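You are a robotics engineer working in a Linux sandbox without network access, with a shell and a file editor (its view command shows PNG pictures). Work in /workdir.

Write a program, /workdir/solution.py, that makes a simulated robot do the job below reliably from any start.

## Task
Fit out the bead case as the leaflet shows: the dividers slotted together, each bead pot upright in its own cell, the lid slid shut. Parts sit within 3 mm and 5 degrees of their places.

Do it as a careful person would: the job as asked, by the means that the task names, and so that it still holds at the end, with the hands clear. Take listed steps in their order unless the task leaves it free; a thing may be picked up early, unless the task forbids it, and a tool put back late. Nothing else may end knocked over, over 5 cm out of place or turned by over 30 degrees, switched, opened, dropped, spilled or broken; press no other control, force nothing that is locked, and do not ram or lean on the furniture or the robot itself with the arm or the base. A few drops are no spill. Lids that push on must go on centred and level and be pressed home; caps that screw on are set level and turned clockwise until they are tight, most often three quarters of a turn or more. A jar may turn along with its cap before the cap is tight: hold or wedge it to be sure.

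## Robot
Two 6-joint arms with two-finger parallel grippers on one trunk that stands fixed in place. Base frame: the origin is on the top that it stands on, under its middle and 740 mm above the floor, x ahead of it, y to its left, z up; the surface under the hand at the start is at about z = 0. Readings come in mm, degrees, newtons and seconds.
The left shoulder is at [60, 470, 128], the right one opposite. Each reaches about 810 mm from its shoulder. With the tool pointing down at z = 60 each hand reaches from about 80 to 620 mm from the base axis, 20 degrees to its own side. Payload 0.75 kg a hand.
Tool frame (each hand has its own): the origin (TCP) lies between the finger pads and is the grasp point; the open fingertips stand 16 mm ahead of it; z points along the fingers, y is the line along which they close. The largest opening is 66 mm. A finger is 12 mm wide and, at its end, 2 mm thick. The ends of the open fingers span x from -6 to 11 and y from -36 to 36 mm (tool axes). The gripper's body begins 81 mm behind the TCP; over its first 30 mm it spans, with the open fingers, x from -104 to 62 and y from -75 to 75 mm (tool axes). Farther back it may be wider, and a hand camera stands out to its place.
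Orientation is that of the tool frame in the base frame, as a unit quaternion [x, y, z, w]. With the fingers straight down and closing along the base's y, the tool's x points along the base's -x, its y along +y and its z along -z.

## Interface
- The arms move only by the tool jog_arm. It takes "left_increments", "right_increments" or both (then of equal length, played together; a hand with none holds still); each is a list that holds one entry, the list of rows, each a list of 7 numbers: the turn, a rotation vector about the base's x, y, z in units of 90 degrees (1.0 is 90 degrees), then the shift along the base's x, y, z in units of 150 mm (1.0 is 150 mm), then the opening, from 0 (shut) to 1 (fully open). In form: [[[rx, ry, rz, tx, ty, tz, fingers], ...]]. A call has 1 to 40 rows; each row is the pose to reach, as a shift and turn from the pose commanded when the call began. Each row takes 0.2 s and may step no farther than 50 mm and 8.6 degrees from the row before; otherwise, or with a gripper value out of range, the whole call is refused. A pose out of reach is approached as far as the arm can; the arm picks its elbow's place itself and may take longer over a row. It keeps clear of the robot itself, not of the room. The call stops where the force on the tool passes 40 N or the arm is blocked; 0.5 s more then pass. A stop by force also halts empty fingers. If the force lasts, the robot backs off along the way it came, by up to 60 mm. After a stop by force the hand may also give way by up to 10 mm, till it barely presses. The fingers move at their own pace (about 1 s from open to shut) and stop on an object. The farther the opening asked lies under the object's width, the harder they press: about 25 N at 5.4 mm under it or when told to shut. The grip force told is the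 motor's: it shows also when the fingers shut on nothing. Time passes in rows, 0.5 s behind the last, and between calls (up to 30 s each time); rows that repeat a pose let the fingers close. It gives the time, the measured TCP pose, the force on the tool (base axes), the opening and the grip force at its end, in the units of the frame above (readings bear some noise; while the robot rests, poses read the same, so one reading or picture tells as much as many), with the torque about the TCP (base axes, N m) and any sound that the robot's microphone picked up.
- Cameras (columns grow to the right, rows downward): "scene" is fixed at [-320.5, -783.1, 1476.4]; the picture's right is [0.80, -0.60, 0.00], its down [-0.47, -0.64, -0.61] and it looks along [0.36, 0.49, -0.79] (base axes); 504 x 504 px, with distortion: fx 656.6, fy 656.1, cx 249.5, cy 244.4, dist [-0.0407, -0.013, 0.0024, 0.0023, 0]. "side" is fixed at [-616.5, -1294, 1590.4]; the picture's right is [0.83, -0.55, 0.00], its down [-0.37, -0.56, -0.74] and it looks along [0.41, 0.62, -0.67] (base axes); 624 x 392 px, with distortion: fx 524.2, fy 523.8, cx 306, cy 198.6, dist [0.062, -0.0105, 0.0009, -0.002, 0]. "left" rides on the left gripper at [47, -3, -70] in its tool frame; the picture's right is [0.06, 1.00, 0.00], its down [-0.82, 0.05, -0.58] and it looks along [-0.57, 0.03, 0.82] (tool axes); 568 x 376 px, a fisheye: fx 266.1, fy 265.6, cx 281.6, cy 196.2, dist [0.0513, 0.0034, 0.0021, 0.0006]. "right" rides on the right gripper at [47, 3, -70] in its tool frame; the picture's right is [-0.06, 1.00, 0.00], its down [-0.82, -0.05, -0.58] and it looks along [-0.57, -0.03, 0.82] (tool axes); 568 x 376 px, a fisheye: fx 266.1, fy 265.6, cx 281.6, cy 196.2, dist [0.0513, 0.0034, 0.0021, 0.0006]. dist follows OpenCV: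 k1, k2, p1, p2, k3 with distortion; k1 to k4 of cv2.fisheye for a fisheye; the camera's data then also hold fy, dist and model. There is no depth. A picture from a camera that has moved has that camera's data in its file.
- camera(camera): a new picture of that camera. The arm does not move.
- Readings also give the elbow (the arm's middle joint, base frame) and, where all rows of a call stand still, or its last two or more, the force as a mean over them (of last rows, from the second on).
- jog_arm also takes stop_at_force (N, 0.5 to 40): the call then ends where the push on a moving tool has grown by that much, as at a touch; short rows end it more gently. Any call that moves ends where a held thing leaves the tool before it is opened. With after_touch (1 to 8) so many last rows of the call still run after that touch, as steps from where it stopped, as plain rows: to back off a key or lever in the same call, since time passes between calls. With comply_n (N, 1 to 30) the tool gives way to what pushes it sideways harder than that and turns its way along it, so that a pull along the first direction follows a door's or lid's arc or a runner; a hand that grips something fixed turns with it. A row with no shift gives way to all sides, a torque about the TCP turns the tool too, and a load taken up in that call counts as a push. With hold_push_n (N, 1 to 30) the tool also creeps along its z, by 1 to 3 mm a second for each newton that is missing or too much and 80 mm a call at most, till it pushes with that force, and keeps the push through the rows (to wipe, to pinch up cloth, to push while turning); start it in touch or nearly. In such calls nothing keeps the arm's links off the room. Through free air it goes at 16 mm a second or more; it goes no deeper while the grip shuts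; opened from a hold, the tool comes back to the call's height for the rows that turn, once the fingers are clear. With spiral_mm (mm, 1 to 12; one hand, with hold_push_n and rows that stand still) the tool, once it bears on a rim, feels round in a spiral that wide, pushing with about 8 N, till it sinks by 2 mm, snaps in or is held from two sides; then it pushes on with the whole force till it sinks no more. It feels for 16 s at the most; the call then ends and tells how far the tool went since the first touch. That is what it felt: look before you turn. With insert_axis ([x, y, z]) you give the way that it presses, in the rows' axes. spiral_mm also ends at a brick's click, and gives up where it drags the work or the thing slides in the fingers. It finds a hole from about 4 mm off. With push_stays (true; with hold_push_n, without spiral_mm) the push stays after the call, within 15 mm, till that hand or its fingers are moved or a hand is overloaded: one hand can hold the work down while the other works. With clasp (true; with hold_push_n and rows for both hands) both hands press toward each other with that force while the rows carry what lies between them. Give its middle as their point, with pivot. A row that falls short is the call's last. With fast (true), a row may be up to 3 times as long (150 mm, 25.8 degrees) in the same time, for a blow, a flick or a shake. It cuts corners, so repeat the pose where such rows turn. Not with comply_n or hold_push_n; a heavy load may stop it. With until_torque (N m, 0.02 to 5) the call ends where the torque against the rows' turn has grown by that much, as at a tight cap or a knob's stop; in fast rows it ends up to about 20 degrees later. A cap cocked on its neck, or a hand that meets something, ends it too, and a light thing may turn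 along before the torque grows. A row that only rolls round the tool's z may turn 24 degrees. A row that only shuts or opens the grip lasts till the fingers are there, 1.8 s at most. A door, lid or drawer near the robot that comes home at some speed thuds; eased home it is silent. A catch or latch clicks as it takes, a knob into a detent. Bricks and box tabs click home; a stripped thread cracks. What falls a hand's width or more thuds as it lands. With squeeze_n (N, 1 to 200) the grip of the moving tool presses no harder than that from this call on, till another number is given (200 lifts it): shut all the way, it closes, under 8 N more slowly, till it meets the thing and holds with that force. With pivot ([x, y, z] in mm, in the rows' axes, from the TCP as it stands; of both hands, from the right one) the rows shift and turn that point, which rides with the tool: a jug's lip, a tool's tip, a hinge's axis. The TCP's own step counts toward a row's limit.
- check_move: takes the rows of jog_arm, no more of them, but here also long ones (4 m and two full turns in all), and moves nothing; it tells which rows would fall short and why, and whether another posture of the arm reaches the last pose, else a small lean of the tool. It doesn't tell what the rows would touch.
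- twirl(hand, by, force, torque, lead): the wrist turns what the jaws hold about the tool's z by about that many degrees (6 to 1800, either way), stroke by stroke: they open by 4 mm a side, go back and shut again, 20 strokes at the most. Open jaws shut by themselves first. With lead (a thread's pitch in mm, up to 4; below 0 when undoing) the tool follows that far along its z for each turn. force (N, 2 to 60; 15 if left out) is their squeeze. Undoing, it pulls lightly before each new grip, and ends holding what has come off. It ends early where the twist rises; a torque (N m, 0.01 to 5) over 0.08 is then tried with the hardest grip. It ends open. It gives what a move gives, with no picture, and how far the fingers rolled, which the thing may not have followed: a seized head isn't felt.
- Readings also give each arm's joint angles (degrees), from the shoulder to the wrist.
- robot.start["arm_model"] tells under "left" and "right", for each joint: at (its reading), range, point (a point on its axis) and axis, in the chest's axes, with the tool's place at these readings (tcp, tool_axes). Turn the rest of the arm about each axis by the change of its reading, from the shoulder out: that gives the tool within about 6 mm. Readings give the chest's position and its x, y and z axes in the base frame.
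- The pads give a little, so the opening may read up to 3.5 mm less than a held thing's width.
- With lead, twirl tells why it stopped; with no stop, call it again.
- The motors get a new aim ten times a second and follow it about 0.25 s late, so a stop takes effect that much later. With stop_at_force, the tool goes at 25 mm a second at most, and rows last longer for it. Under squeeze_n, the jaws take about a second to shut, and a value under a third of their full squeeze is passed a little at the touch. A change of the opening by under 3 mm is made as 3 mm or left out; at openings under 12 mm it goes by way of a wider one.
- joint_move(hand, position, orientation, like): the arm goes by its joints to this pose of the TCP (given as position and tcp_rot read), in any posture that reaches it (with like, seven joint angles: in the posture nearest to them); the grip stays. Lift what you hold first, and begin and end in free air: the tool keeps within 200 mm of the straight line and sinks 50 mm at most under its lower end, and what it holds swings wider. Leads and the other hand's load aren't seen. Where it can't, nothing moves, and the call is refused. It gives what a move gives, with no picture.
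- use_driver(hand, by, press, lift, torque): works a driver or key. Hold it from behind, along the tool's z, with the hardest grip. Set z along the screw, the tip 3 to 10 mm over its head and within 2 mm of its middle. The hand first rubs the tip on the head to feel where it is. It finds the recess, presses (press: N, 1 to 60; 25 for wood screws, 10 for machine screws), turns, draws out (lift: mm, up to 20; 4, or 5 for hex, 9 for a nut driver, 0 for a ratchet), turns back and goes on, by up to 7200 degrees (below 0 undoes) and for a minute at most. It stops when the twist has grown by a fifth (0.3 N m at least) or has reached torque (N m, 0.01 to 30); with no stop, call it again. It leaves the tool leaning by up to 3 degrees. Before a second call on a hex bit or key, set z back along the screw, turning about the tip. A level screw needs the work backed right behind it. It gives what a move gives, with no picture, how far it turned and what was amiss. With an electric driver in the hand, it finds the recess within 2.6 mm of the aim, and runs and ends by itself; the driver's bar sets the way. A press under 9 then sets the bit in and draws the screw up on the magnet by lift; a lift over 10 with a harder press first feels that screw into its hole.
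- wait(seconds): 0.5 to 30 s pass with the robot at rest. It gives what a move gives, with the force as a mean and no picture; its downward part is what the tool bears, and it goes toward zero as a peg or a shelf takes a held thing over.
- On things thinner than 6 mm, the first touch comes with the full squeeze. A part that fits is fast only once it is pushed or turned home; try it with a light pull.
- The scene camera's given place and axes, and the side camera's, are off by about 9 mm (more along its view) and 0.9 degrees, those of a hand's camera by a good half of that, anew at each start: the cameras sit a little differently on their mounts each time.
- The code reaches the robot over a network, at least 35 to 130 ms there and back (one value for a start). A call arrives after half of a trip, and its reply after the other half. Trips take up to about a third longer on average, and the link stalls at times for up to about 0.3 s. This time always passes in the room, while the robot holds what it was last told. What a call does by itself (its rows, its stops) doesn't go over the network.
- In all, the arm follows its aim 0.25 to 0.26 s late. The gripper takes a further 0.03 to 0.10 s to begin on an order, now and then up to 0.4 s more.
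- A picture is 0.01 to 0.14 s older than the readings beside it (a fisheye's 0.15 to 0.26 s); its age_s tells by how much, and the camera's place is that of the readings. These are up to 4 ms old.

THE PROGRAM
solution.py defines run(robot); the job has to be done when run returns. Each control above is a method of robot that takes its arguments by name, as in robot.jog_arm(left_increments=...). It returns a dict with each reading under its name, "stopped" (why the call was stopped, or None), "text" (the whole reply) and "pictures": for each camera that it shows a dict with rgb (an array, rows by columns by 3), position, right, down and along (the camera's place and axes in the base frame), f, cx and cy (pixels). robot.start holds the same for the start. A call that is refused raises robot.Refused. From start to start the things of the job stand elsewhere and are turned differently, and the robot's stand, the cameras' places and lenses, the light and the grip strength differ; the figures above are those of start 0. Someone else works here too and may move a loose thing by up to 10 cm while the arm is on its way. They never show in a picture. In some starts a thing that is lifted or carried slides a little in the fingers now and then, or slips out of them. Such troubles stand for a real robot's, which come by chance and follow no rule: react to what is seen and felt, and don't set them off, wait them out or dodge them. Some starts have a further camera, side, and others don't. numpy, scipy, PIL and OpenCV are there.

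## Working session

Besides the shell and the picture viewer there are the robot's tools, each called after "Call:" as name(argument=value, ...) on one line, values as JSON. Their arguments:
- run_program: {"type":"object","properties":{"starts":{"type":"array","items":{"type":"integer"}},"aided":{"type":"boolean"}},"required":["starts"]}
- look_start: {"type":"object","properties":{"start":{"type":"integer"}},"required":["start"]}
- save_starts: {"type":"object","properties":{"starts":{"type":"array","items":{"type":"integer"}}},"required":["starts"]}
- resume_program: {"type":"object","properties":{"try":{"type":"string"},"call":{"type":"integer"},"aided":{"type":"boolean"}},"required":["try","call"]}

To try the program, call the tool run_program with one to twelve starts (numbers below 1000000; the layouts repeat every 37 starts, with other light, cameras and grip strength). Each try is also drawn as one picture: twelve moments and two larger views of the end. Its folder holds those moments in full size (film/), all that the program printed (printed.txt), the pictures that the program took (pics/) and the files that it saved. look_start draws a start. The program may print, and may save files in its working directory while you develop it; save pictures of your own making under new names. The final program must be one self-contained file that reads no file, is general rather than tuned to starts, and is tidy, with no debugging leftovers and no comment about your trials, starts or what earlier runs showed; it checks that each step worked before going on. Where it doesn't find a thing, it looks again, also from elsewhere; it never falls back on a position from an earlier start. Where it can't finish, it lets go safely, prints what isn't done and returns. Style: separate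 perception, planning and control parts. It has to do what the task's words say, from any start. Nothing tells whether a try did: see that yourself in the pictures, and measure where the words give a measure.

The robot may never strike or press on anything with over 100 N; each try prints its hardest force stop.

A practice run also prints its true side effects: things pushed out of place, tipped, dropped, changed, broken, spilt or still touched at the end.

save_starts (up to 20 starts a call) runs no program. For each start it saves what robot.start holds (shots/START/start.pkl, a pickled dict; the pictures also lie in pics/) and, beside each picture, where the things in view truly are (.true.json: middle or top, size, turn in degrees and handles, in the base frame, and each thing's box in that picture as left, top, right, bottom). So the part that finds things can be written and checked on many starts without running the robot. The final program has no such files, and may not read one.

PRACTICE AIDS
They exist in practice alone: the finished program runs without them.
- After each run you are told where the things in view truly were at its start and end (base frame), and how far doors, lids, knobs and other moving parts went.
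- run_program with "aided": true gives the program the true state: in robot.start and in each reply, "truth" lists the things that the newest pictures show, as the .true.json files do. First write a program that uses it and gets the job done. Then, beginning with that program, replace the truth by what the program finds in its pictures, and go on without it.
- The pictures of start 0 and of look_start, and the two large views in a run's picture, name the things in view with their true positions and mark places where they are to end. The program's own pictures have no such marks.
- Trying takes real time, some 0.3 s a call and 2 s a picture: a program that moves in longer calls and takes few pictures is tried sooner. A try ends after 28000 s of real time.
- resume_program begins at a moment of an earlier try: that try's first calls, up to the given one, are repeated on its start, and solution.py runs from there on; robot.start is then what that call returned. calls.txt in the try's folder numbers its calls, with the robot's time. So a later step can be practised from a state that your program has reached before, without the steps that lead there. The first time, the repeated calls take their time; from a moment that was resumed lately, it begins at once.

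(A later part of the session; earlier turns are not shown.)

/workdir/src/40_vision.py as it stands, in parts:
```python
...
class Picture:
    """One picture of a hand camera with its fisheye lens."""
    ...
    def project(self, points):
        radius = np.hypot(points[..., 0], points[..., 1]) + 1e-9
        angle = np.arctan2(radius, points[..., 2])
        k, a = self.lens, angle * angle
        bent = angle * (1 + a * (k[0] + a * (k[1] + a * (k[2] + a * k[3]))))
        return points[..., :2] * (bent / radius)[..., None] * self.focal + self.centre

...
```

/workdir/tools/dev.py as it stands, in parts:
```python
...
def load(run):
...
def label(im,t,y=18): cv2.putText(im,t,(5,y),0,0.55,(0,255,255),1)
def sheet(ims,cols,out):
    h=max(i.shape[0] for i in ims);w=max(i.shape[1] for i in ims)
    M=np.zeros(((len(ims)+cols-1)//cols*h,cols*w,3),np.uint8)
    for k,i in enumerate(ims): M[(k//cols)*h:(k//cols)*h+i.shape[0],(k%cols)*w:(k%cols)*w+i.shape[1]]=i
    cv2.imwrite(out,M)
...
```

```bash
cd /workdir && cat src/50_world.py src/60_control.py; cat tools/dev.py tools/t_world.py
```

```text
# ======================================================================================
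# Perception: finding the things of the job
# ======================================================================================

SIDES = ("left", "right")
BOARD_TOP, CASE_FLOOR = 12.0, 5.2
WOOD_RGB = np.array([162.0, 138.0, 103.0])
WOOD, GREEN_MAT = Colour(0.062, 0.12, 25, 255, 0.75), Colour(-0.09, -0.016, 15, 100, 0.6)
PALE_WOOD, DARK_WOOD = Colour(0.02, 0.067, 60, 255, 0.8), Colour(0.07, 0.075, 0, 95, 0.5)
POT_COLOURS = {"red": Colour(0.38, 0.17, 20, 255, 0.45), "orange": Colour(0.235, 0.255, 30, 255, 0.5),
               "yellow": Colour(0.07, 0.32, 40, 255, 0.45), "green": Colour(-0.28, 0.08, 25, 255, 0.35),
               "teal": Colour(-0.26, -0.13, 30, 255, 0.38), "blue": Colour(-0.075, -0.31, 25, 255, 0.4),
               "purple": Colour(0.115, -0.22, 25, 255, 0.45), "pink": Colour(0.205, 0.015, 50, 255, 0.5),
               "white": Colour(-0.006, 0.002, 85, 255)}
CASE_RIM = np.array([*lattice((-80, 80), np.linspace(-80, 80, 9), (58,)), *lattice(np.linspace(-70, 70, 9), (92,), (58,))])


def level_doubt(across, about):
    """The doubt about a thing that stands on a level top."""
    return np.array([0.05, 0.05, about, across, across, 0.1])


def lying_doubt(across, about):
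    """The doubt about a pot on its side; its own x axis points down."""
    return np.array([about, 1.0, 0.1, 0.3, across, across])


class View:
    """A hand camera's picture together with the arms' readings at that moment."""

    def __init__(self, world, side, data):
        self.side, self.data, self.wrist = side, data, world.wrists[side]
        self.q, self.gap = self.wrist.q, self.wrist.gap
        self.other = world.wrists[world.other(side)]
        self.other_q, self.other_gap = self.other.q, self.other.gap
        self.develop(world.gains[side])

    def develop(self, gains):
        self.gains, self.picture = gains, Picture(self.data, gains)
        self.picture.mask_fingers(inverse(self.wrist.mount()), self.gap)

    def camera(self, value=None):
        return self.wrist.camera(value, self.q)


class World:
    """Everything that the program knows of the room, learnt from the hand cameras."""

    def __init__(self, arms):
        self.belief = Belief()
        self.wrists = {side: Wrist(self.belief, side, arms[side]) for side in SIDES}
        self.gains, self.casts = {side: np.ones(3) for side in SIDES}, {side: [] for side in SIDES}
        self.case = Thing(self.belief, "case", case_shape(), WOOD)
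        self.board = Thing(self.belief, "board", board_shape(), GREEN_MAT)
        self.lid = Thing(self.belief, "lid", lid_shape(), DARK_WOOD)
        self.long = [Thing(self.belief, f"long divider {k}", divider_shape(174.6, (-30, 30)), PALE_WOOD) for k in (1, 2)]
        self.short = [Thing(self.belief, f"short divider {k}", divider_shape(150.4), DARK_WOOD) for k in (1, 2)]
        self.pots = {name: Thing(self.belief, f"{name} pot", PotShape(), colour) for name, colour in POT_COLOURS.items()}

    @staticmethod
    def other(side):
        return SIDES[side == "left"]

    @property
    def things(self):
        """The loose things whose places are known."""
        every = [self.case, self.lid, *self.long, *self.short, *self.pots.values()]
        return [thing for thing in every if thing.local is not None]

    def screen(self, view, thing):
        """A test for points, in the camera's frame, that the other arm or another thing hides."""
        camera = view.camera()
        frames = [(inverse(other.pose()) @ camera, other.shape) for other in self.things if other is not thing]
        frames.append((inverse(view.other.pose(q=view.other_q)) @ camera, Shape([], hand_boxes(view.other_gap))))

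        def blocked(points):
            result = np.zeros(len(points), bool)
            for relation, shape in frames:
                result |= shape.hides(apply(relation, points), relation[:3, 3], 0.4)
            return result
        return blocked

    @staticmethod
    def relation(view, thing):
        """A thing's pose in a camera as a function of the unknowns, and the blocks it uses."""
        names = list(dict.fromkeys([*view.wrist.names, (view.side, "mount"), *thing.names]))
        return (lambda value: inverse(view.camera(value)) @ thing.pose(value)), names

    def see(self, view, thing, roam=None, enough=0.5):
        """Fits a thing that may have moved by roam. Gives the fit's quality, None if out of view."""
        pose_of, names = self.relation(view, thing)
        expected, spread = self.belief.predict(pose_of, names)
        search = functools.partial(track, view.picture, thing.shape, thing.colour, expected, blocked=self.screen(view, thing))
        fit, moved = search(1.5 * spread), False
        if fit is None:
            return None
        if roam is not None and fit.quality < 0.75:
            wider = search(1.5 * spread + np.diag(np.square(roam)))
            if wider and wider.count > 0.6 * fit.count and wider.quality > fit.quality + 0.08:
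                fit, moved = wider, True
        if fit.count < thing.shape.least:
            return None
        if fit.quality >= enough:
            if moved:
                thing.loosen(roam)
            self.belief.absorb(pose_of, names, fit)
        return fit.quality

    def see_fingers(self, view):
        """Learns how the camera sits on the hand from the fingers in its picture."""
        pose_of, names = (lambda value: inverse(view.wrist.mount(value))), [(view.side, "mount")]
        fit = track(Picture(view.data), fingers_shape(view.gap), WOOD, *self.belief.predict(pose_of, names))
        if fit is None or fit.quality < 0.5:
            return False
        self.belief.absorb(pose_of, names, fit)
        view.develop(view.gains)
        return True

    def balance(self, view):
        """Learns a camera's colour cast from the case's rim."""
        pixels = view.picture.project(apply(inverse(view.camera()) @ self.case.pose(), CASE_RIM))
        colours = Picture.sample(view.picture.rgb, pixels[Picture.sample(view.picture.room, pixels) > 3]) / view.gains
        if len(colours) > 8 and np.median(colours, 0).max() < 240:
            gains = WOOD_RGB / np.median(colours, 0)
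            self.casts[view.side].append(gains / gains.mean())
            self.gains[view.side] = np.median(self.casts[view.side], 0)

    def recalibrate(self, views):
        """Fits all views anew and learns the arms' errors again, linearised at what is known now."""
        facts = []
        for view in views:
            view.develop(self.gains[view.side])
            own = (lambda value, wrist=view.wrist: inverse(wrist.mount(value))), [(view.side, "mount")]
            if view.gap > 60 and sum(names == own[1] for _, _, names, _ in facts) < 3:
                facts.append((view, *own, track(Picture(view.data), fingers_shape(view.gap), WOOD, own[0](self.belief.value()), np.eye(6))))
            for thing in (self.case, self.board):
                pose_of, names = self.relation(view, thing)
                spread = np.diag([0.7, 0.7, 0.7, 12, 12, 12]) * (1 if thing is self.case else 0.25)
                facts.append((view, pose_of, names, track(view.picture, thing.shape, thing.colour, pose_of(self.belief.value()),
                                                          spread, self.screen(view, thing))))
        now = [(wrist, wrist.q, wrist.gap) for wrist in self.wrists.values()]
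        for _ in range(2):
            around = self.belief.mean.copy()
            for wrist in self.wrists.values():
                wrist.forget()
            for thing in (self.case, self.board):
                self.belief.reset(thing.name, level_doubt(30, 10))
            for view, pose_of, names, fit in facts:
                view.wrist.note(view.q, view.gap)
                if fit is not None and fit.quality > 0.58 and fit.count > 60:
                    self.belief.absorb(pose_of, names, fit, around)
            for wrist, q, gap in now:
                wrist.note(q, gap)

    def sweep(self, views, thing, region, height, yaws, step=3.0, most=4):
        """The level poses in a region (x0, x1, y0, y1) that best suit a thing's colour."""
        xs, ys = np.arange(region[0], region[1], step), np.arange(region[2], region[3], step)
        inside, around = thing.shape.inside, thing.shape.around
        points = np.r_[inside, around]
        weights = np.r_[np.full(len(inside), 1 / len(inside)), np.full(len(around), -0.7 / max(len(around), 1))]
        rim = math.ceil(np.hypot(*points[:, :2].T).max() / step) + 1
        grid_x, grid_y = (v[0] + step * np.arange(-rim, len(v) + rim) for v in (xs, ys))
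        scores = np.zeros((len(yaws), len(xs), len(ys)))
        for z in np.unique(points[:, 2]):
            plane = np.stack([*np.meshgrid(grid_x, grid_y, indexing="ij"), np.full((len(grid_x), len(grid_y)), height + z)], 2)
            total, count = np.zeros(plane.shape[:2]), np.full(plane.shape[:2], 0.3)
            for view in views:
                in_view = apply(inverse(view.camera()), plane)
                pixels = view.picture.project(in_view)
                seen = (Picture.sample(view.picture.room, pixels) > 1) & (in_view[..., 2] > 20)
                seen[seen] = ~self.screen(view, thing)(in_view[seen])
                weight = np.minimum(1, (300 / np.linalg.norm(in_view[seen], axis=1)) ** 3)
                total[seen] += weight * thing.colour.likeness(Picture.sample(view.picture.rgb, pixels[seen]))
                count[seen] += weight
            layer = (total + 0.3 * 0.2) / count - 0.2
            for k, yaw in enumerate(yaws):
                chosen = points[:, 2] == z
                cells = np.rint(apply(turn(z=yaw), points[chosen])[:, :2] / step).astype(int) + rim
                for (i, j), weight in zip(cells, weights[chosen]):
                    scores[k] += weight * layer[i:i + len(xs), j:j + len(ys)]
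        poses = []
        for _ in range(most):
            k, i, j = np.unravel_index(np.argmax(scores), scores.shape)
            if scores[k, i, j] < 0.08:
                break
            poses.append(shift(xs[i], ys[j], height) @ turn(z=yaws[k]))
            scores[:, np.hypot(xs[:, None] - xs[i], ys - ys[j]) < 22] = -1
        return poses

    def adopt(self, thing, guesses, views, enough=0.5, looks=3):
        """Tries guesses (pose, doubt) in the nearest views and keeps the best; gives its quality."""
        before, best, best_quality = (thing.local, thing.carrier), None, enough
        saved = self.belief.mean, self.belief.cov
        for pose, doubt in guesses:
            self.belief.mean, self.belief.cov = saved[0].copy(), saved[1].copy()
            thing.put(pose, doubt)
            middle, qualities = apply(pose, thing.shape.inside.mean(0)), []
            for view in sorted(views, key=lambda view: np.linalg.norm(view.camera()[:3, 3] - middle)):
                quality = self.see(view, thing, enough=0.35)
                qualities += [] if quality is None else [quality]
                if len(qualities) == looks or (qualities and max(qualities) < 0.3 and len(qualities) > 1):
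                    break
            quality = np.mean(qualities) - 0.05 / len(qualities) if qualities else 0
            if quality > best_quality:
                best, best_quality = (pose, self.belief.mean, self.belief.cov), quality
        if best is None:
            (thing.local, thing.carrier), (self.belief.mean, self.belief.cov) = before, saved
            return 0.0
        thing.local, self.belief.mean, self.belief.cov = best
        return best_quality

    def ground(self, point):
        """The height of what lies under a point: the case's floor, the board or the table."""
        for thing, half, height in ((self.case, (76, 88), BOARD_TOP + CASE_FLOOR), (self.board, (160, 400), BOARD_TOP)):
            if (np.abs(apply(inverse(thing.pose()), point)[:2]) < half).all():
                return height
        return 0.0

    def pot_guesses(self, point, across=5.0):
        """A pot near a point may stand or lie."""
        place = shift(point[0], point[1], self.ground(point))
        guesses = [(place @ shift(z=20), level_doubt(across, 0.1))]
        return guesses + [(place @ shift(z=17.7) @ turn(z=yaw) @ turn(y=90), lying_doubt(across, 18)) for yaw in range(0, 360, 45)]
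# ======================================================================================
# Control
# ======================================================================================

SAG = np.array([0, -0.148, -0.148, 0, 0, 0])
FRICTION = np.array([0.25, 0.3, 0.45, 0.12, 0.13, 0.42])
LOADED_FRICTION = np.array([0, 0.065, 0, 0, 0, 0])
ROW_SHIFT, ROW_TURN, MOST_ROWS = 48.0, 8.3, 40


class Trouble(Exception):
    """A step did not go as planned."""


class Drive:
    """Moves one arm in the space of its joint readings and makes up for joint friction."""

    def __init__(self, link, side):
        self.link, self.side = link, side
        self.arm = Arm(side, link.robot.start)
        self.aim = self.arm.forward(self.q)
        self.opening = min(self.gap, FULL_GAP)
        self.bias, self.grit = np.zeros(6), np.ones(6)

    @property
    def gap(self):
        return self.link.reply[self.side + "_finger_gap"]

    @property
    def q(self):
        """Joint angles, refined by the finer reading of the tool's position."""
        q = np.array(self.link.reply[self.side + "_joint angles"])[JOINTS]
        here = self.arm.forward(q)[:3, 3]
        jac = np.array([self.arm.forward(q + d)[:3, 3] - here for d in np.eye(6) * 0.01]).T / 0.01
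        miss = self.link.reply[self.side + "_position"] - here
        return q + jac.T @ np.linalg.solve(jac @ jac.T + 4 * np.eye(3), miss)

    def play(self, aims, **options):
        """Sends commanded joint vectors as rows; False if the robot cut them short."""
        poses, last = [], self.aim
        for q in aims:
            pose = self.arm.forward(q)
            distance, angle = apart(last, pose)
            count = max(1, math.ceil(distance / ROW_SHIFT), math.ceil(angle / ROW_TURN))
            poses += [between(last, pose, (k + 1) / count) for k in range(count)]
            last = pose
        while poses:
            chunk = [poses.pop(0)]
            while poses and len(chunk) < MOST_ROWS and apart(self.aim, poses[0])[1] < 170:
                chunk.append(poses.pop(0))
            rows = [[*untwist(p @ inverse(self.aim))[:3] / 90, *(p - self.aim)[:3, 3] / 150,
                     self.opening / FULL_GAP] for p in chunk]
            reply = self.link.call("jog_arm", **{self.side + "_increments": [rows]}, **options)
            if reply["stopped"] or any("out of reach" in key for key in reply):
                self.aim = self.arm.forward(self.q)
                return False
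            self.aim = chunk[-1]
        return True

    def follow(self, path, learn=True, **options):
        """Leads each joint by its sag and friction, then rests the aim inside the band."""
        path = np.array([self.q, *path])
        last = len(path) - 1
        aims = []
        for k in range(1, last + 1):
            load = self.arm.loads(path[k])
            way = np.clip((path[min(k + 1, last)] - path[max(k - 2, 0)]) / 0.1, -1, 1)
            rest = path[k] + SAG * load + self.bias
            aims.append(rest + way * (FRICTION + LOADED_FRICTION * load) * self.grit)
        done = self.play(aims + [aims[-1], rest], **options)
        if done and learn:
            miss = np.clip(path[-1] - self.q, -0.5, 0.5) * np.abs(way)
            self.bias += 0.12 * miss
            self.grit = np.clip(self.grit + 0.15 * miss * way, 0.4, 2.0)
        return done

    def anchor(self):
        """Gives the arm an absolute aim, so that later increments start from a known pose."""
        q = self.arm.solve(shift(z=10) @ self.arm.forward(self.q))
        aim = self.arm.forward(q)
        self.link.call("joint_move", hand=self.side, position=aim[:3, 3].tolist(),
                       orientation=Rotation.from_matrix(aim[:3, :3]).as_quat().tolist(),
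                       like=np.insert(q, 2, 0).tolist())
        self.aim = aim


class Link:
    """The line to the robot; keeps its newest readings."""

    def __init__(self, robot):
        self.robot, self.reply = robot, robot.start

    def call(self, name, **arguments):
        self.reply = getattr(self.robot, name)(**arguments)
        return self.reply
import glob,pickle,sys,time
for _f in sorted(glob.glob('/workdir/src/*.py')): exec(compile(open(_f).read(),_f,'exec'))
np.set_printoptions(precision=2,suppress=True,linewidth=180)
class _L: pass
def qof(arm,st,side):
    d=Drive.__new__(Drive); d.link=_L(); d.link.reply=st; d.side=side; d.arm=arm; return d.q
def load(run):
    log=pickle.load(open(run+'/log.pkl','rb')); out=[]; last=None; start=log[0][2]
    if 'arm_model' not in start: start=pickle.load(open('/workdir/shots/0/start.pkl','rb'))
    arms={h:Arm(h,start) for h in('left','right')}
    for k,(kind,a,r) in enumerate(log):
        if 'right_position' in r: last=r
        for c,p in r.get('pictures',{}).items():
            if c in arms: out.append(dict(data=p,side=c,call=k,tag=a.get('tag','') if isinstance(a,dict) else str(a),truth=r.get('truth'),q={h:qof(arms[h],last,h) for h in arms},gap={h:last[h+'_finger_gap'] for h in arms}))
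    return start,arms,out
def canvas(rgb,sc=2):
    im=rgb[:,:,::-1].astype(np.float32)/255
    im=(np.clip(im/np.percentile(im,90),0,1)**0.75*255).astype(np.uint8)
    return cv2.resize(im,None,fx=sc,fy=sc,interpolation=cv2.INTER_CUBIC)
def dots(im,px,col=(0,255,255),sc=2):
    for u in ((px+.5)*sc-.5).round().astype(int):
        if 0<=u[0]<im.shape[1] and 0<=u[1]<im.shape[0]: im[u[1]:u[1]+1+(sc>3),u[0]:u[0]+1+(sc>3)]=col
def label(im,t,y=18): cv2.putText(im,t,(5,y),0,0.55,(0,255,255),1)
def sheet(ims,cols,out):
    h=max(i.shape[0] for i in ims);w=max(i.shape[1] for i in ims)
    M=np.zeros(((len(ims)+cols-1)//cols*h,cols*w,3),np.uint8)
    for k,i in enumerate(ims): M[(k//cols)*h:(k//cols)*h+i.shape[0],(k%cols)*w:(k%cols)*w+i.shape[1]]=i
    cv2.imwrite(out,M)
NOBLOCK=lambda p:np.zeros(len(p),bool)
def cams(name):
    d=pickle.load(open('/workdir/view/cams_%s.pkl'%name,'rb'))
    for v in d['views']: v['pic']=Picture(v['data'],v['gains']); v['pic'].mask_fingers(v['tool'],v['gap'])
    return d['views'],d['base']
def ortho(v,o,ex,ey,nx,ny,step,grid=10):
    P=np.array(o,float)+np.arange(nx)[None,:,None]*step*np.array(ex)+np.arange(ny)[:,None,None]*step*np.array(ey)
    px=v['pic'].project(apply(inverse(v['cam']),P)).astype(np.float32); im=cv2.remap(canvas(v['data']['rgb'],1),px,None,cv2.INTER_CUBIC)
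    a=np.dot(o,ex); b=np.dot(o,ey); sx=np.sum(ex) if np.abs(ex).max()==1 else 1; sy=np.sum(ey) if np.abs(ey).max()==1 else 1
    for g in np.arange(np.ceil(a/grid)*grid,a+nx*step,grid):
        X=int(round((g-a)/step)); im[::6,X:X+1]=(255,255,0); cv2.putText(im,'%g'%(g*sx),(X+2,12),0,.35,(0,255,255),1)
    for g in np.arange(np.ceil(b/grid)*grid,b+ny*step,grid):
        Y=int(round((g-b)/step)); im[Y:Y+1,::6]=(255,255,0); cv2.putText(im,'%g'%(g*sy),(2,Y-2),0,.35,(0,255,255),1)
    return im
exec(open('/workdir/tools/dev.py').read())
from multiprocessing import Pool
def build(run):
    start,arms,ps=load(run); w=World(arms); V=[]; out=[]; t0=time.time()
    for p in ps:
        for h in SIDES: w.wrists[h].note(p['q'][h],p['gap'][h])
        v=View(w,p['side'],p['data']); v.tag=p['tag']; v.truth=p['truth']
        if p['call']==0: assert w.see_fingers(v); continue
        V.append(v)
        if p['tag']=='over' and w.case.local is None:
            c=w.sweep([v],w.case,(180,450,-250,300),12,range(-24,25,6),5.,2); q=w.adopt(w.case,[(x,level_doubt(15,5)) for x in c],[v],looks=1); out.append('case %.2f'%q); w.balance(v)
        elif p['tag'] in('over','cal'):
            q=w.see(v,w.case,enough=.58); out.append('%.2f'%q)
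            if q>.58: w.balance(v)
    cal=[v for v in V if v.tag in('over','cal','rack','survey')]
    for v in V: v.develop(w.gains[v.side])
    c=w.case.pose(); b=w.sweep(cal,w.board,(c[0,3]-80,c[0,3]+80,c[1,3]-200,c[1,3]+200),12,heading(c)+np.arange(-6,7,2),5.,1); out.append('board %.2f'%w.adopt(w.board,[(x,level_doubt(6,1.5)) for x in b],cal,looks=6))
    w.recalibrate(cal); out.append('t%.0f'%(time.time()-t0))
    return start,w,V,cal,out
def one(run):
    start,w,V,cal,out=build(run); c=w.case.pose(); rel=lambda t:untwist(inverse(c)@t.pose())[2:]; t0=time.time()
    out.append('board'+str(rel(w.board))); x,y=c[:2,3]
    for t in w.long+w.short+[w.lid]:
        yaws=heading(c)+np.arange(-12,13,4); hgt=26 if t is not w.lid else 20
        g=w.sweep(cal,t,(x-140,x+185,y-420,y+380),hgt,yaws); g=[p for p in g if all(np.linalg.norm(p[:2,3]-o.pose()[:2,3])>15 for o in w.things)]
        q=w.adopt(t,[(p,level_doubt(4,2.5)) for p in g],cal); out.append('\n  %s %.2f %s'%(t.name,q,rel(t) if q else None))
    out.append('t%.0f'%(time.time()-t0)); t0=time.time(); tr={t['name']:t for v in V[:-4] for t in v.truth}; cy=tr['wooden bead case']['centre'][1]
    for n,t in w.pots.items():
        g=w.sweep(cal,t,(60,x+260,y-200,y+560),24,[0],4.,3); q=w.adopt(t,[h for p in g for h in w.pot_guesses(p[:3,3])],cal,.35); T=tr[n+' bead pot']
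        if q: p=inverse(c)@t.pose(); e=p[:3,3]+(305,cy,12)-T['centre']; out.append('\n  %s %.2f n%d err %s lean %.0f/%d ax %s%s'%(n,q,len(g),e,lean(p),T['tilt'],p[:2,2].round(1),' BAD' if np.abs(e).max()>4 or abs(lean(p)-T['tilt'])>20 else ''))
        else: out.append('\n  %s NOT FOUND n%d %s BAD'%(n,len(g),T))
    out.append('t%.0f'%(time.time()-t0)); print(run,*out,flush=True)
if __name__=='__main__': Pool(2).map(one,['runs/012_start%s'%s for s in sys.argv[1:]],1)
```

```bash
cd /workdir && cat exp/collect.py exp/rec.py tools/build.py tools/sheet.py tools/crop.py; cat shots/0/pics/000_scene.true.json | head -c 3500; ls shots/0 shots/0/pics runs/012_start2 runs/012_start2/pics | head -80
```

```text
def run(robot):
    robot=Rec(robot); link=Link(robot); D={h:Drive(link,h) for h in('left','right')}; rng=np.random.default_rng(2)
    truth=robot.start['truth']; cy=[t for t in truth if 'case' in t['name']][0]['centre'][1]
    def ok(d,g):
        q=d.arm.solve(g)
        return q is not None and (q>d.arm.limits[:,0]+8).all() and (q<d.arm.limits[:,1]-8).all() and q[4]>20 and abs(q[3])<75 and q[2]>32
    def go(d,g,low=False):
        if not ok(d,g): return False
        q0=d.q; q1=d.arm.solve(g); dist,ang=apart(d.arm.forward(q0),g); n=max(2,math.ceil(dist/35),math.ceil(np.abs(q1-q0).max()/7))
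        path=[q0+(q1-q0)*s for s in np.arange(1,n+1)/n]
        if not low and min(d.arm.forward(q)[2,3] for q in path)<105: return False
        if not d.follow(path): print('cut short',link.reply['stopped'])
        return True
    def shot(d,tag): link.robot.camera(camera=d.side); robot.log[-1][1]['tag']=tag
    def aimed(target,yaw,pitch,roll,dist):
        R=downward(yaw,pitch,roll); cam=np.array(target)-apply(R,[-.3,0,.954])*dist
        return shift(*(cam-apply(R,[47,0,-70])))@R
    try:
        for h,y in(('left',430),('right',-430)):
            d=D[h]; d.anchor(); p=d.aim[:3,3]; go(d,shift(p[0],p[1],285)@downward()); go(d,shift(330,y,290)@downward())
        for h,sg in(('right',-1),('left',1)):
            d=D[h]
            go(d,shift(290,sg*70+30,270)@downward()); shot(d,'over')
            n=0
            while n<7:
                g=aimed([305+rng.uniform(-25,25),cy+rng.uniform(-25,25),50],rng.uniform(-180,180),rng.uniform(-20,30),rng.uniform(-25,25),rng.uniform(190,290))
                back=apply(g,[0,0,-150])
                if g[2,3]<125 or max(g[0,3],back[0])>420 or min(g[0,3],back[0])<170: continue
                if go(d,g): shot(d,'cal'); n+=1
            if h=='right':
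                for t,yaw,pitch,dist in(((415,cy-245,30),0,0,230),((415,cy-245,30),90,0,230),((257,cy-245,25),90,0,260),((257,cy-300,25),180,0,200)):
                    if go(d,aimed(t,yaw,pitch,0,dist)): shot(d,'rack')
            else:
                for x,y in((430,400),(430,200),(400,30),(230,0),(240,200),(250,400)):
                    for z in(280,250,220):
                        if go(d,shift(x,y,z)@downward(0,8 if x<300 else 0)): shot(d,'survey'); break
                pots=sorted([t for t in truth if 'pot' in t['name'] and t['centre'][1]>120],key=lambda t:-(t['tilt']>0)*2-any(c in t['name'] for c in('white','green','teal'))-rng.random()*1.5)
                for t in pots[:4]:
                    c=t['centre']; yaw=180 if c[0]<230 else 0
                    for yaw in(yaw,yaw-60,yaw-120):
                        if go(d,shift(*c[:2],200)@downward(yaw)):
                            go(d,shift(*c[:2],115)@downward(yaw),True); shot(d,'close '+t['name']); go(d,shift(*c[:2],200)@downward(yaw),True); break
            go(d,shift(330,sg*430,290)@downward())
    finally: robot.save()
import pickle as _pk
class Rec:
    def __init__(s,robot): s._r=robot; s.start=robot.start; s.Refused=robot.Refused; s.log=[('start',None,robot.start)]
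    def __getattr__(s,n):
        def f(**k):
            try: r=getattr(s._r,n)(**k)
            except s.Refused as e: s.log.append((n,k,{'refused':str(e)})); raise
            s.log.append((n,k,r)); return r
        return f
    def save(s): _pk.dump(s.log,open('log.pkl','wb'))
import sys,glob
# build.py out [extra files]   (without extras: all of src)
out=sys.argv[1]; fs=sorted(glob.glob('/workdir/src/*.py'))+sys.argv[2:]
open(out,'w').write('\n\n'.join(open(f).read().rstrip('\n')+'\n' for f in fs))
import sys,cv2,numpy as np,os
out=sys.argv[1]; cols=int(sys.argv[2]); sc=float(sys.argv[3]); fs=sys.argv[4:]
ims=[]
for f in fs:
    im=cv2.imread(f); im=cv2.resize(im,None,fx=sc,fy=sc,interpolation=cv2.INTER_CUBIC if sc>1 else cv2.INTER_AREA)
    cv2.putText(im,os.path.basename(f)[:-4],(5,18),0,0.55,(0,255,255),1); ims.append(im)
h=max(i.shape[0] for i in ims);w=max(i.shape[1] for i in ims)
rows=(len(ims)+cols-1)//cols
M=np.zeros((rows*h,cols*w,3),np.uint8)
for k,i in enumerate(ims): M[(k//cols)*h:(k//cols)*h+i.shape[0],(k%cols)*w:(k%cols)*w+i.shape[1]]=i
cv2.imwrite(out,M)
import sys,cv2,numpy as np
# crop.py out scale  file x0 y0 x1 y1 [file ...]
out=sys.argv[1]; sc=float(sys.argv[2]); a=sys.argv[3:]
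ims=[]
while a:
    f=a[0]; x0,y0,x1,y1=map(int,a[1:5]); a=a[5:]
    im=cv2.imread(f)[y0:y1,x0:x1].astype(np.float32)/255
    im=(np.clip(im/np.percentile(im,99.5),0,1)**0.7*255).astype(np.uint8)
    im=cv2.resize(im,None,fx=sc,fy=sc,interpolation=cv2.INTER_CUBIC)
    st=20 if sc<7 else 10
    for x in range((x0+st-1)//st*st,x1,st):
        X=int((x-x0+.5)*sc); cv2.line(im,(X,0),(X,6),(0,255,255),1); cv2.putText(im,str(x),(X-12,17),0,0.38,(0,255,255),1)
    for y in range((y0+st-1)//st*st,y1,st):
        Y=int((y-y0+.5)*sc); cv2.line(im,(0,Y),(6,Y),(0,255,255),1); cv2.putText(im,str(y),(8,Y+4),0,0.38,(0,255,255),1)
    ims.append(im)
W=1700; rows=[[]]; w=0
for im in ims:
    if w+im.shape[1]>W and rows[-1]: rows.append([]); w=0
    rows[-1].append(im); w+=im.shape[1]+4
H=sum(max(i.shape[0] for i in r)+4 for r in rows); W=max(sum(i.shape[1]+4 for i in r) for r in rows)
M=np.zeros((H,W,3),np.uint8); y=0
for r in rows:
    x=0
    for i in r: M[y:y+i.shape[0],x:x+i.shape[1]]=i; x+=i.shape[1]+4
    y+=max(i.shape[0] for i in r)+4
cv2.imwrite(out,M)
{"time_s": 0.0, "things": [{"name": "long divider", "centre": [367.0, -155.0, 26.0], "size": [175.0, 4.0, 28.0], "yaw": -90.0, "tilt": 0, "foot_top_z": [12.0, 40.0], "box": [307, 276, 350, 328]}, {"name": "long divider", "centre": [399.0, -155.0, 26.0], "size": [175.0, 4.0, 28.0], "yaw": -90.0, "tilt": 0, "foot_top_z": [12.0, 40.0], "box": [314, 270, 360, 322]}, {"name": "short divider", "centre": [431.0, -155.0, 26.0], "size": [151.0, 4.0, 28.0], "yaw": -90.0, "tilt": 0, "foot_top_z": [12.0, 40.0], "box": [327, 268, 366, 312]}, {"name": "short divider", "centre": [463.0, -155.0, 26.0], "size": [151.0, 4.0, 28.0], "yaw": -90.0, "tilt": 0, "foot_top_z": [12.0, 40.0], "box": [336, 262, 375, 306]}, {"name": "red bead pot", "centre":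 [340.0, 243.0, 32.0], "size": [36.0, 36.0, 40.0], "yaw": 46.0, "tilt": 0, "foot_top_z": [12.0, 52.0], "box": [224, 202, 237, 220]}, {"name": "orange bead pot", "centre": [134.0, 223.0, 20.0], "size": [36.0, 36.0, 40.0], "yaw": 119.0, "tilt": 0, "foot_top_z": [0.0, 40.0], "box": [167, 243, 181, 260]}, {"name": "yellow bead pot", "centre": [400.0, 345.0, 32.0], "size": [36.0, 36.0, 40.0], "yaw": -151.0, "tilt": 0, "foot_top_z": [12.0, 52.0], "box": [221, 172, 234, 189]}, {"name": "green bead pot", "centre": [244.0, 398.0, 32.0], "size": [36.0, 36.0, 40.0], "yaw": 39.0, "tilt": 0, "foot_top_z": [12.0, 52.0], "box": [167, 185, 180, 203]}, {"name": "teal bead pot", "centre": [305.0, 509.0, 18.0], "size": [36.0, 36.0, 40.0], "yaw": -174.0, "tilt": 90, "foot_top_z": [-3.0, 39.0], "box": [163, 158, 180, 174]}, {"name": "blue bead pot", "centre": [181.0, 63.0, 32.0], "size": [36.0, 36.0, 40.0], "yaw": -137.0, "tilt": 0, "foot_top_z": [12.0, 52.0], "box": [213, 270, 228, 289]}, {"name": "purple bead pot", "centre": [443.0, 88.0, 32.0], "size": [36.0, 36.0, 40.0], "yaw": 161.0, "tilt": 0, "foot_top_z": [12.0, 52.0]}, {"name": "pink bead pot", "centre": [436.0, 509.0, 18.0], "size": [36.0, 36.0, 40.0], "yaw": -6.0, "tilt": 90, "foot_top_z": [-3.0, 39.0], "box": [199, 141, 215, 156]}, {"name": "white bead pot", "centre": [307.0, 377.0, 32.0], "size": [36.0, 36.0, 40.0], "yaw": 73.0, "tilt": 0, "foot_top_z": [12.0, 52.0], "box": [189, 180, 202, 197]}, {"name": "sliding lid", "centre": [257.0, -155.0, 31.0], "size": [184.0, 159.0, 22.0], "yaw": -90.0, "tilt": 0, "foot_top_z": [20.0, 42.0], "box": [249, 297, 341, 367]}, {"name": "wooden bead case", "centre": [305.0, 90.0, 41.0], "size": [192.0, 168.0, 58.0], "yaw": -90.0, "tilt": 0, "foot_top_z": [12.0, 70.0], "box": [207, 207, 281, 294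]}, {"name": "green project board", "centre": [325.0, 60.0, 11.0], "size": [800.0, 320.0, 22.0], "yaw": -90.0, "tilt": 0, "foot_top_z": [0.0, 22.0], "box": [142, 155, 409, 395]}]}runs/012_start2:
calls.txt
film
film.png
log.pkl
pics
printed.txt
solution.py

runs/012_start2/pics:
000_left.json
000_left.png
000_right.json
000_right.png
000_scene.json
000_scene.png
000_side.json
000_side.png
010_right.json
010_right.png
013_right.json
013_right.png
017_right.json
017_right.png
020_right.json
020_right.png
023_right.json
023_right.png
025_right.json
025_right.png
028_right.json
028_right.png
031_right.json
031_right.png
035_right.json
035_right.png
038_right.json
038_right.png
040_right.json
040_right.png
043_right.json
043_right.png
048_left.json
048_left.png
052_left.json
052_left.png
055_left.json
055_left.png
057_left.json
057_left.png
061_left.json
061_left.png
063_left.json
063_left.png
066_left.json
066_left.png
068_left.json
068_left.png
071_left.json
071_left.png
073_left.json
073_left.png
075_left.json
075_left.png
078_left.json
078_left.png
080_left.json
080_left.png
084_left.json
084_left.png
090_left.json
090_left.png
095_left.json
095_left.png
099_left.json
099_left.png

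shots/0:
pics
start.pkl
```

View /workdir/start0/pics/000_scene.png

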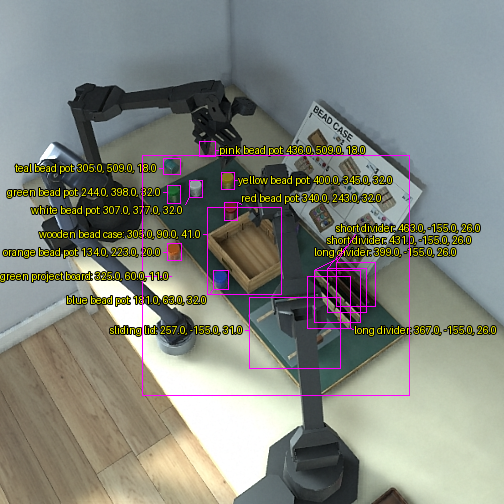

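```bash
cd /workdir && cat > tools/t_leaf.py <<'E'
exec(open('/workdir/tools/dev.py').read())
import json
ims=[]
for s in range(37):
    st=pickle.load(open(f'shots/{s}/start.pkl','rb'))
    tr=json.load(open(f'shots/{s}/pics/000_scene.true.json'))['things']
    cy=[t for t in tr if 'case' in t['name']][0]['centre'][1]
    p=st['pictures']['scene']
    u,v=np.meshgrid(np.linspace(185,-185,280),np.linspace(360,0,270))
    P=np.stack([510+v*0.5,cy+u,v*0.866+5],2)-p['position']
    C=np.stack([P@p['right'],P@p['down'],P@p['along']],2).reshape(-1,3)
    K=np.array([[p['f'],0,p['cx']],[0,p['fy'],p['cy']],[0,0,1]])
    px=cv2.projectPoints(C,np.zeros(3),np.zeros(3),K,np.array(p['dist']))[0].reshape(270,280,2).astype(np.float32)
    im=cv2.remap(p['rgb'][:,:,::-1].copy(),px,None,cv2.INTER_CUBIC); label(im,str(s)); ims.append(im)
sheet(ims[:20],5,'view/a.png'); sheet(ims[20:],5,'view/b.png')
E
python3 tools/t_leaf.py
```

```text
Traceback (most recent call last):
  File "/workdir/tools/t_leaf.py", line 7, in <module>
    cy=[t for t in tr if 'case' in t['name']][0]['centre'][1]
       ~~~~~~~~~~~~~~~~~~~~~~~~~~~~~~~~~~~~~~^^^
IndexError: list index out of range
```

View /workdir/view/a.png

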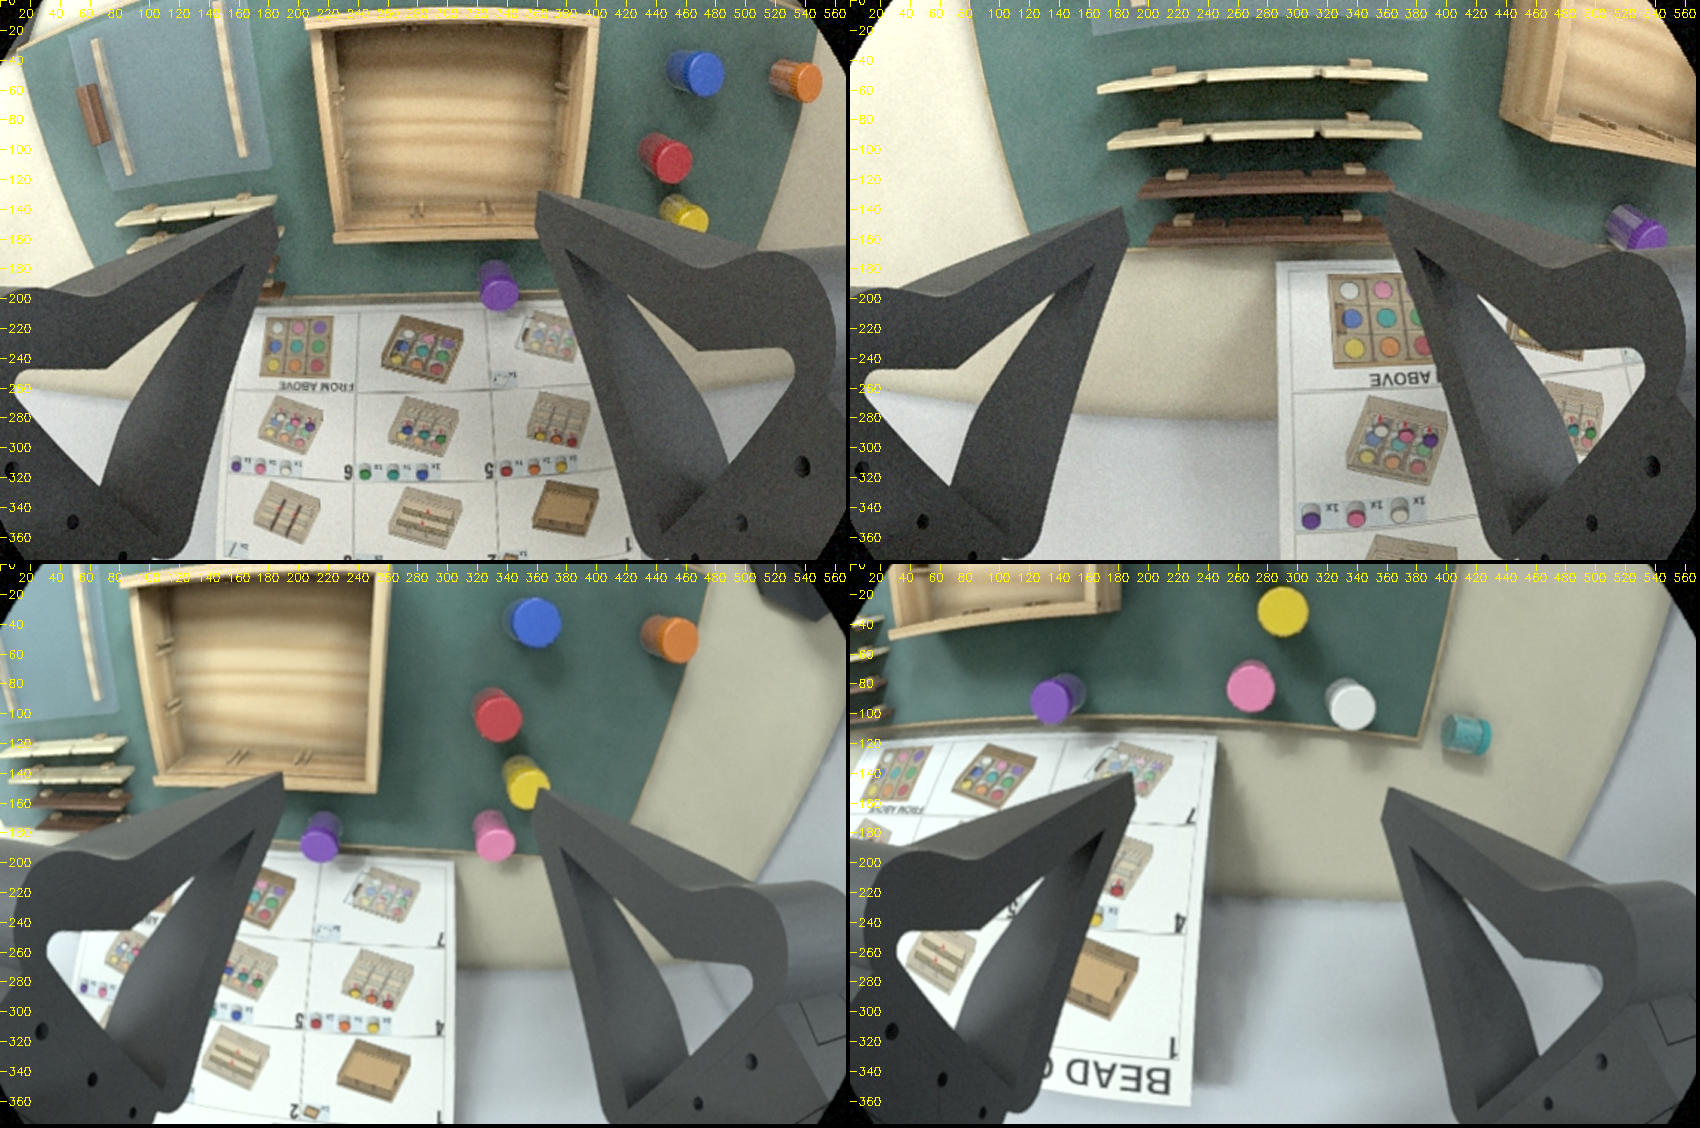

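```bash
cd /workdir && cat > tools/t_leaf.py <<'E'
exec(open('/workdir/tools/dev.py').read())
import json
ims=[]
for s in range(37):
    st=pickle.load(open(f'shots/{s}/start.pkl','rb'))
    tr=[t for f in glob.glob(f'shots/{s}/pics/*.true.json') for t in json.load(open(f))['things']]
    cy=[t for t in tr if 'board' in t['name']][0]['centre'][1]+30
    row=[]
    u,v=np.meshgrid(np.linspace(-10,-190,130),np.linspace(150,-10,115))
    for c in('scene','right'):
        p=st['pictures'][c]
        P=np.stack([510+v*0.5,cy+u,v*0.866+5],2)-p['position']
        C=np.stack([P@p['right'],P@p['down'],P@p['along']],2).reshape(-1,3)
        K=np.array([[p['f'],0,p['cx']],[0,p['fy'],p['cy']],[0,0,1]])
        px=(cv2.projectPoints(C,np.zeros(3),np.zeros(3),K,np.array(p['dist']))[0] if c=='scene' else Picture(p).project(C)).reshape(*u.shape,2).astype(np.float32)
        row.append(cv2.remap(p['rgb'][:,:,::-1].copy(),px,None,cv2.INTER_CUBIC))
    im=np.hstack(row); label(im,str(s)); ims.append(im)
sheet(ims,6,'view/a.png')
E
python3 tools/t_leaf.py
```

```text
Traceback (most recent call last):
  File "/workdir/tools/t_leaf.py", line 7, in <module>
    cy=[t for t in tr if 'board' in t['name']][0]['centre'][1]+30
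       ~~~~~~~~~~~~~~~~~~~~~~~~~~~~~~~~~~~~~~~^^^
IndexError: list index out of range
```

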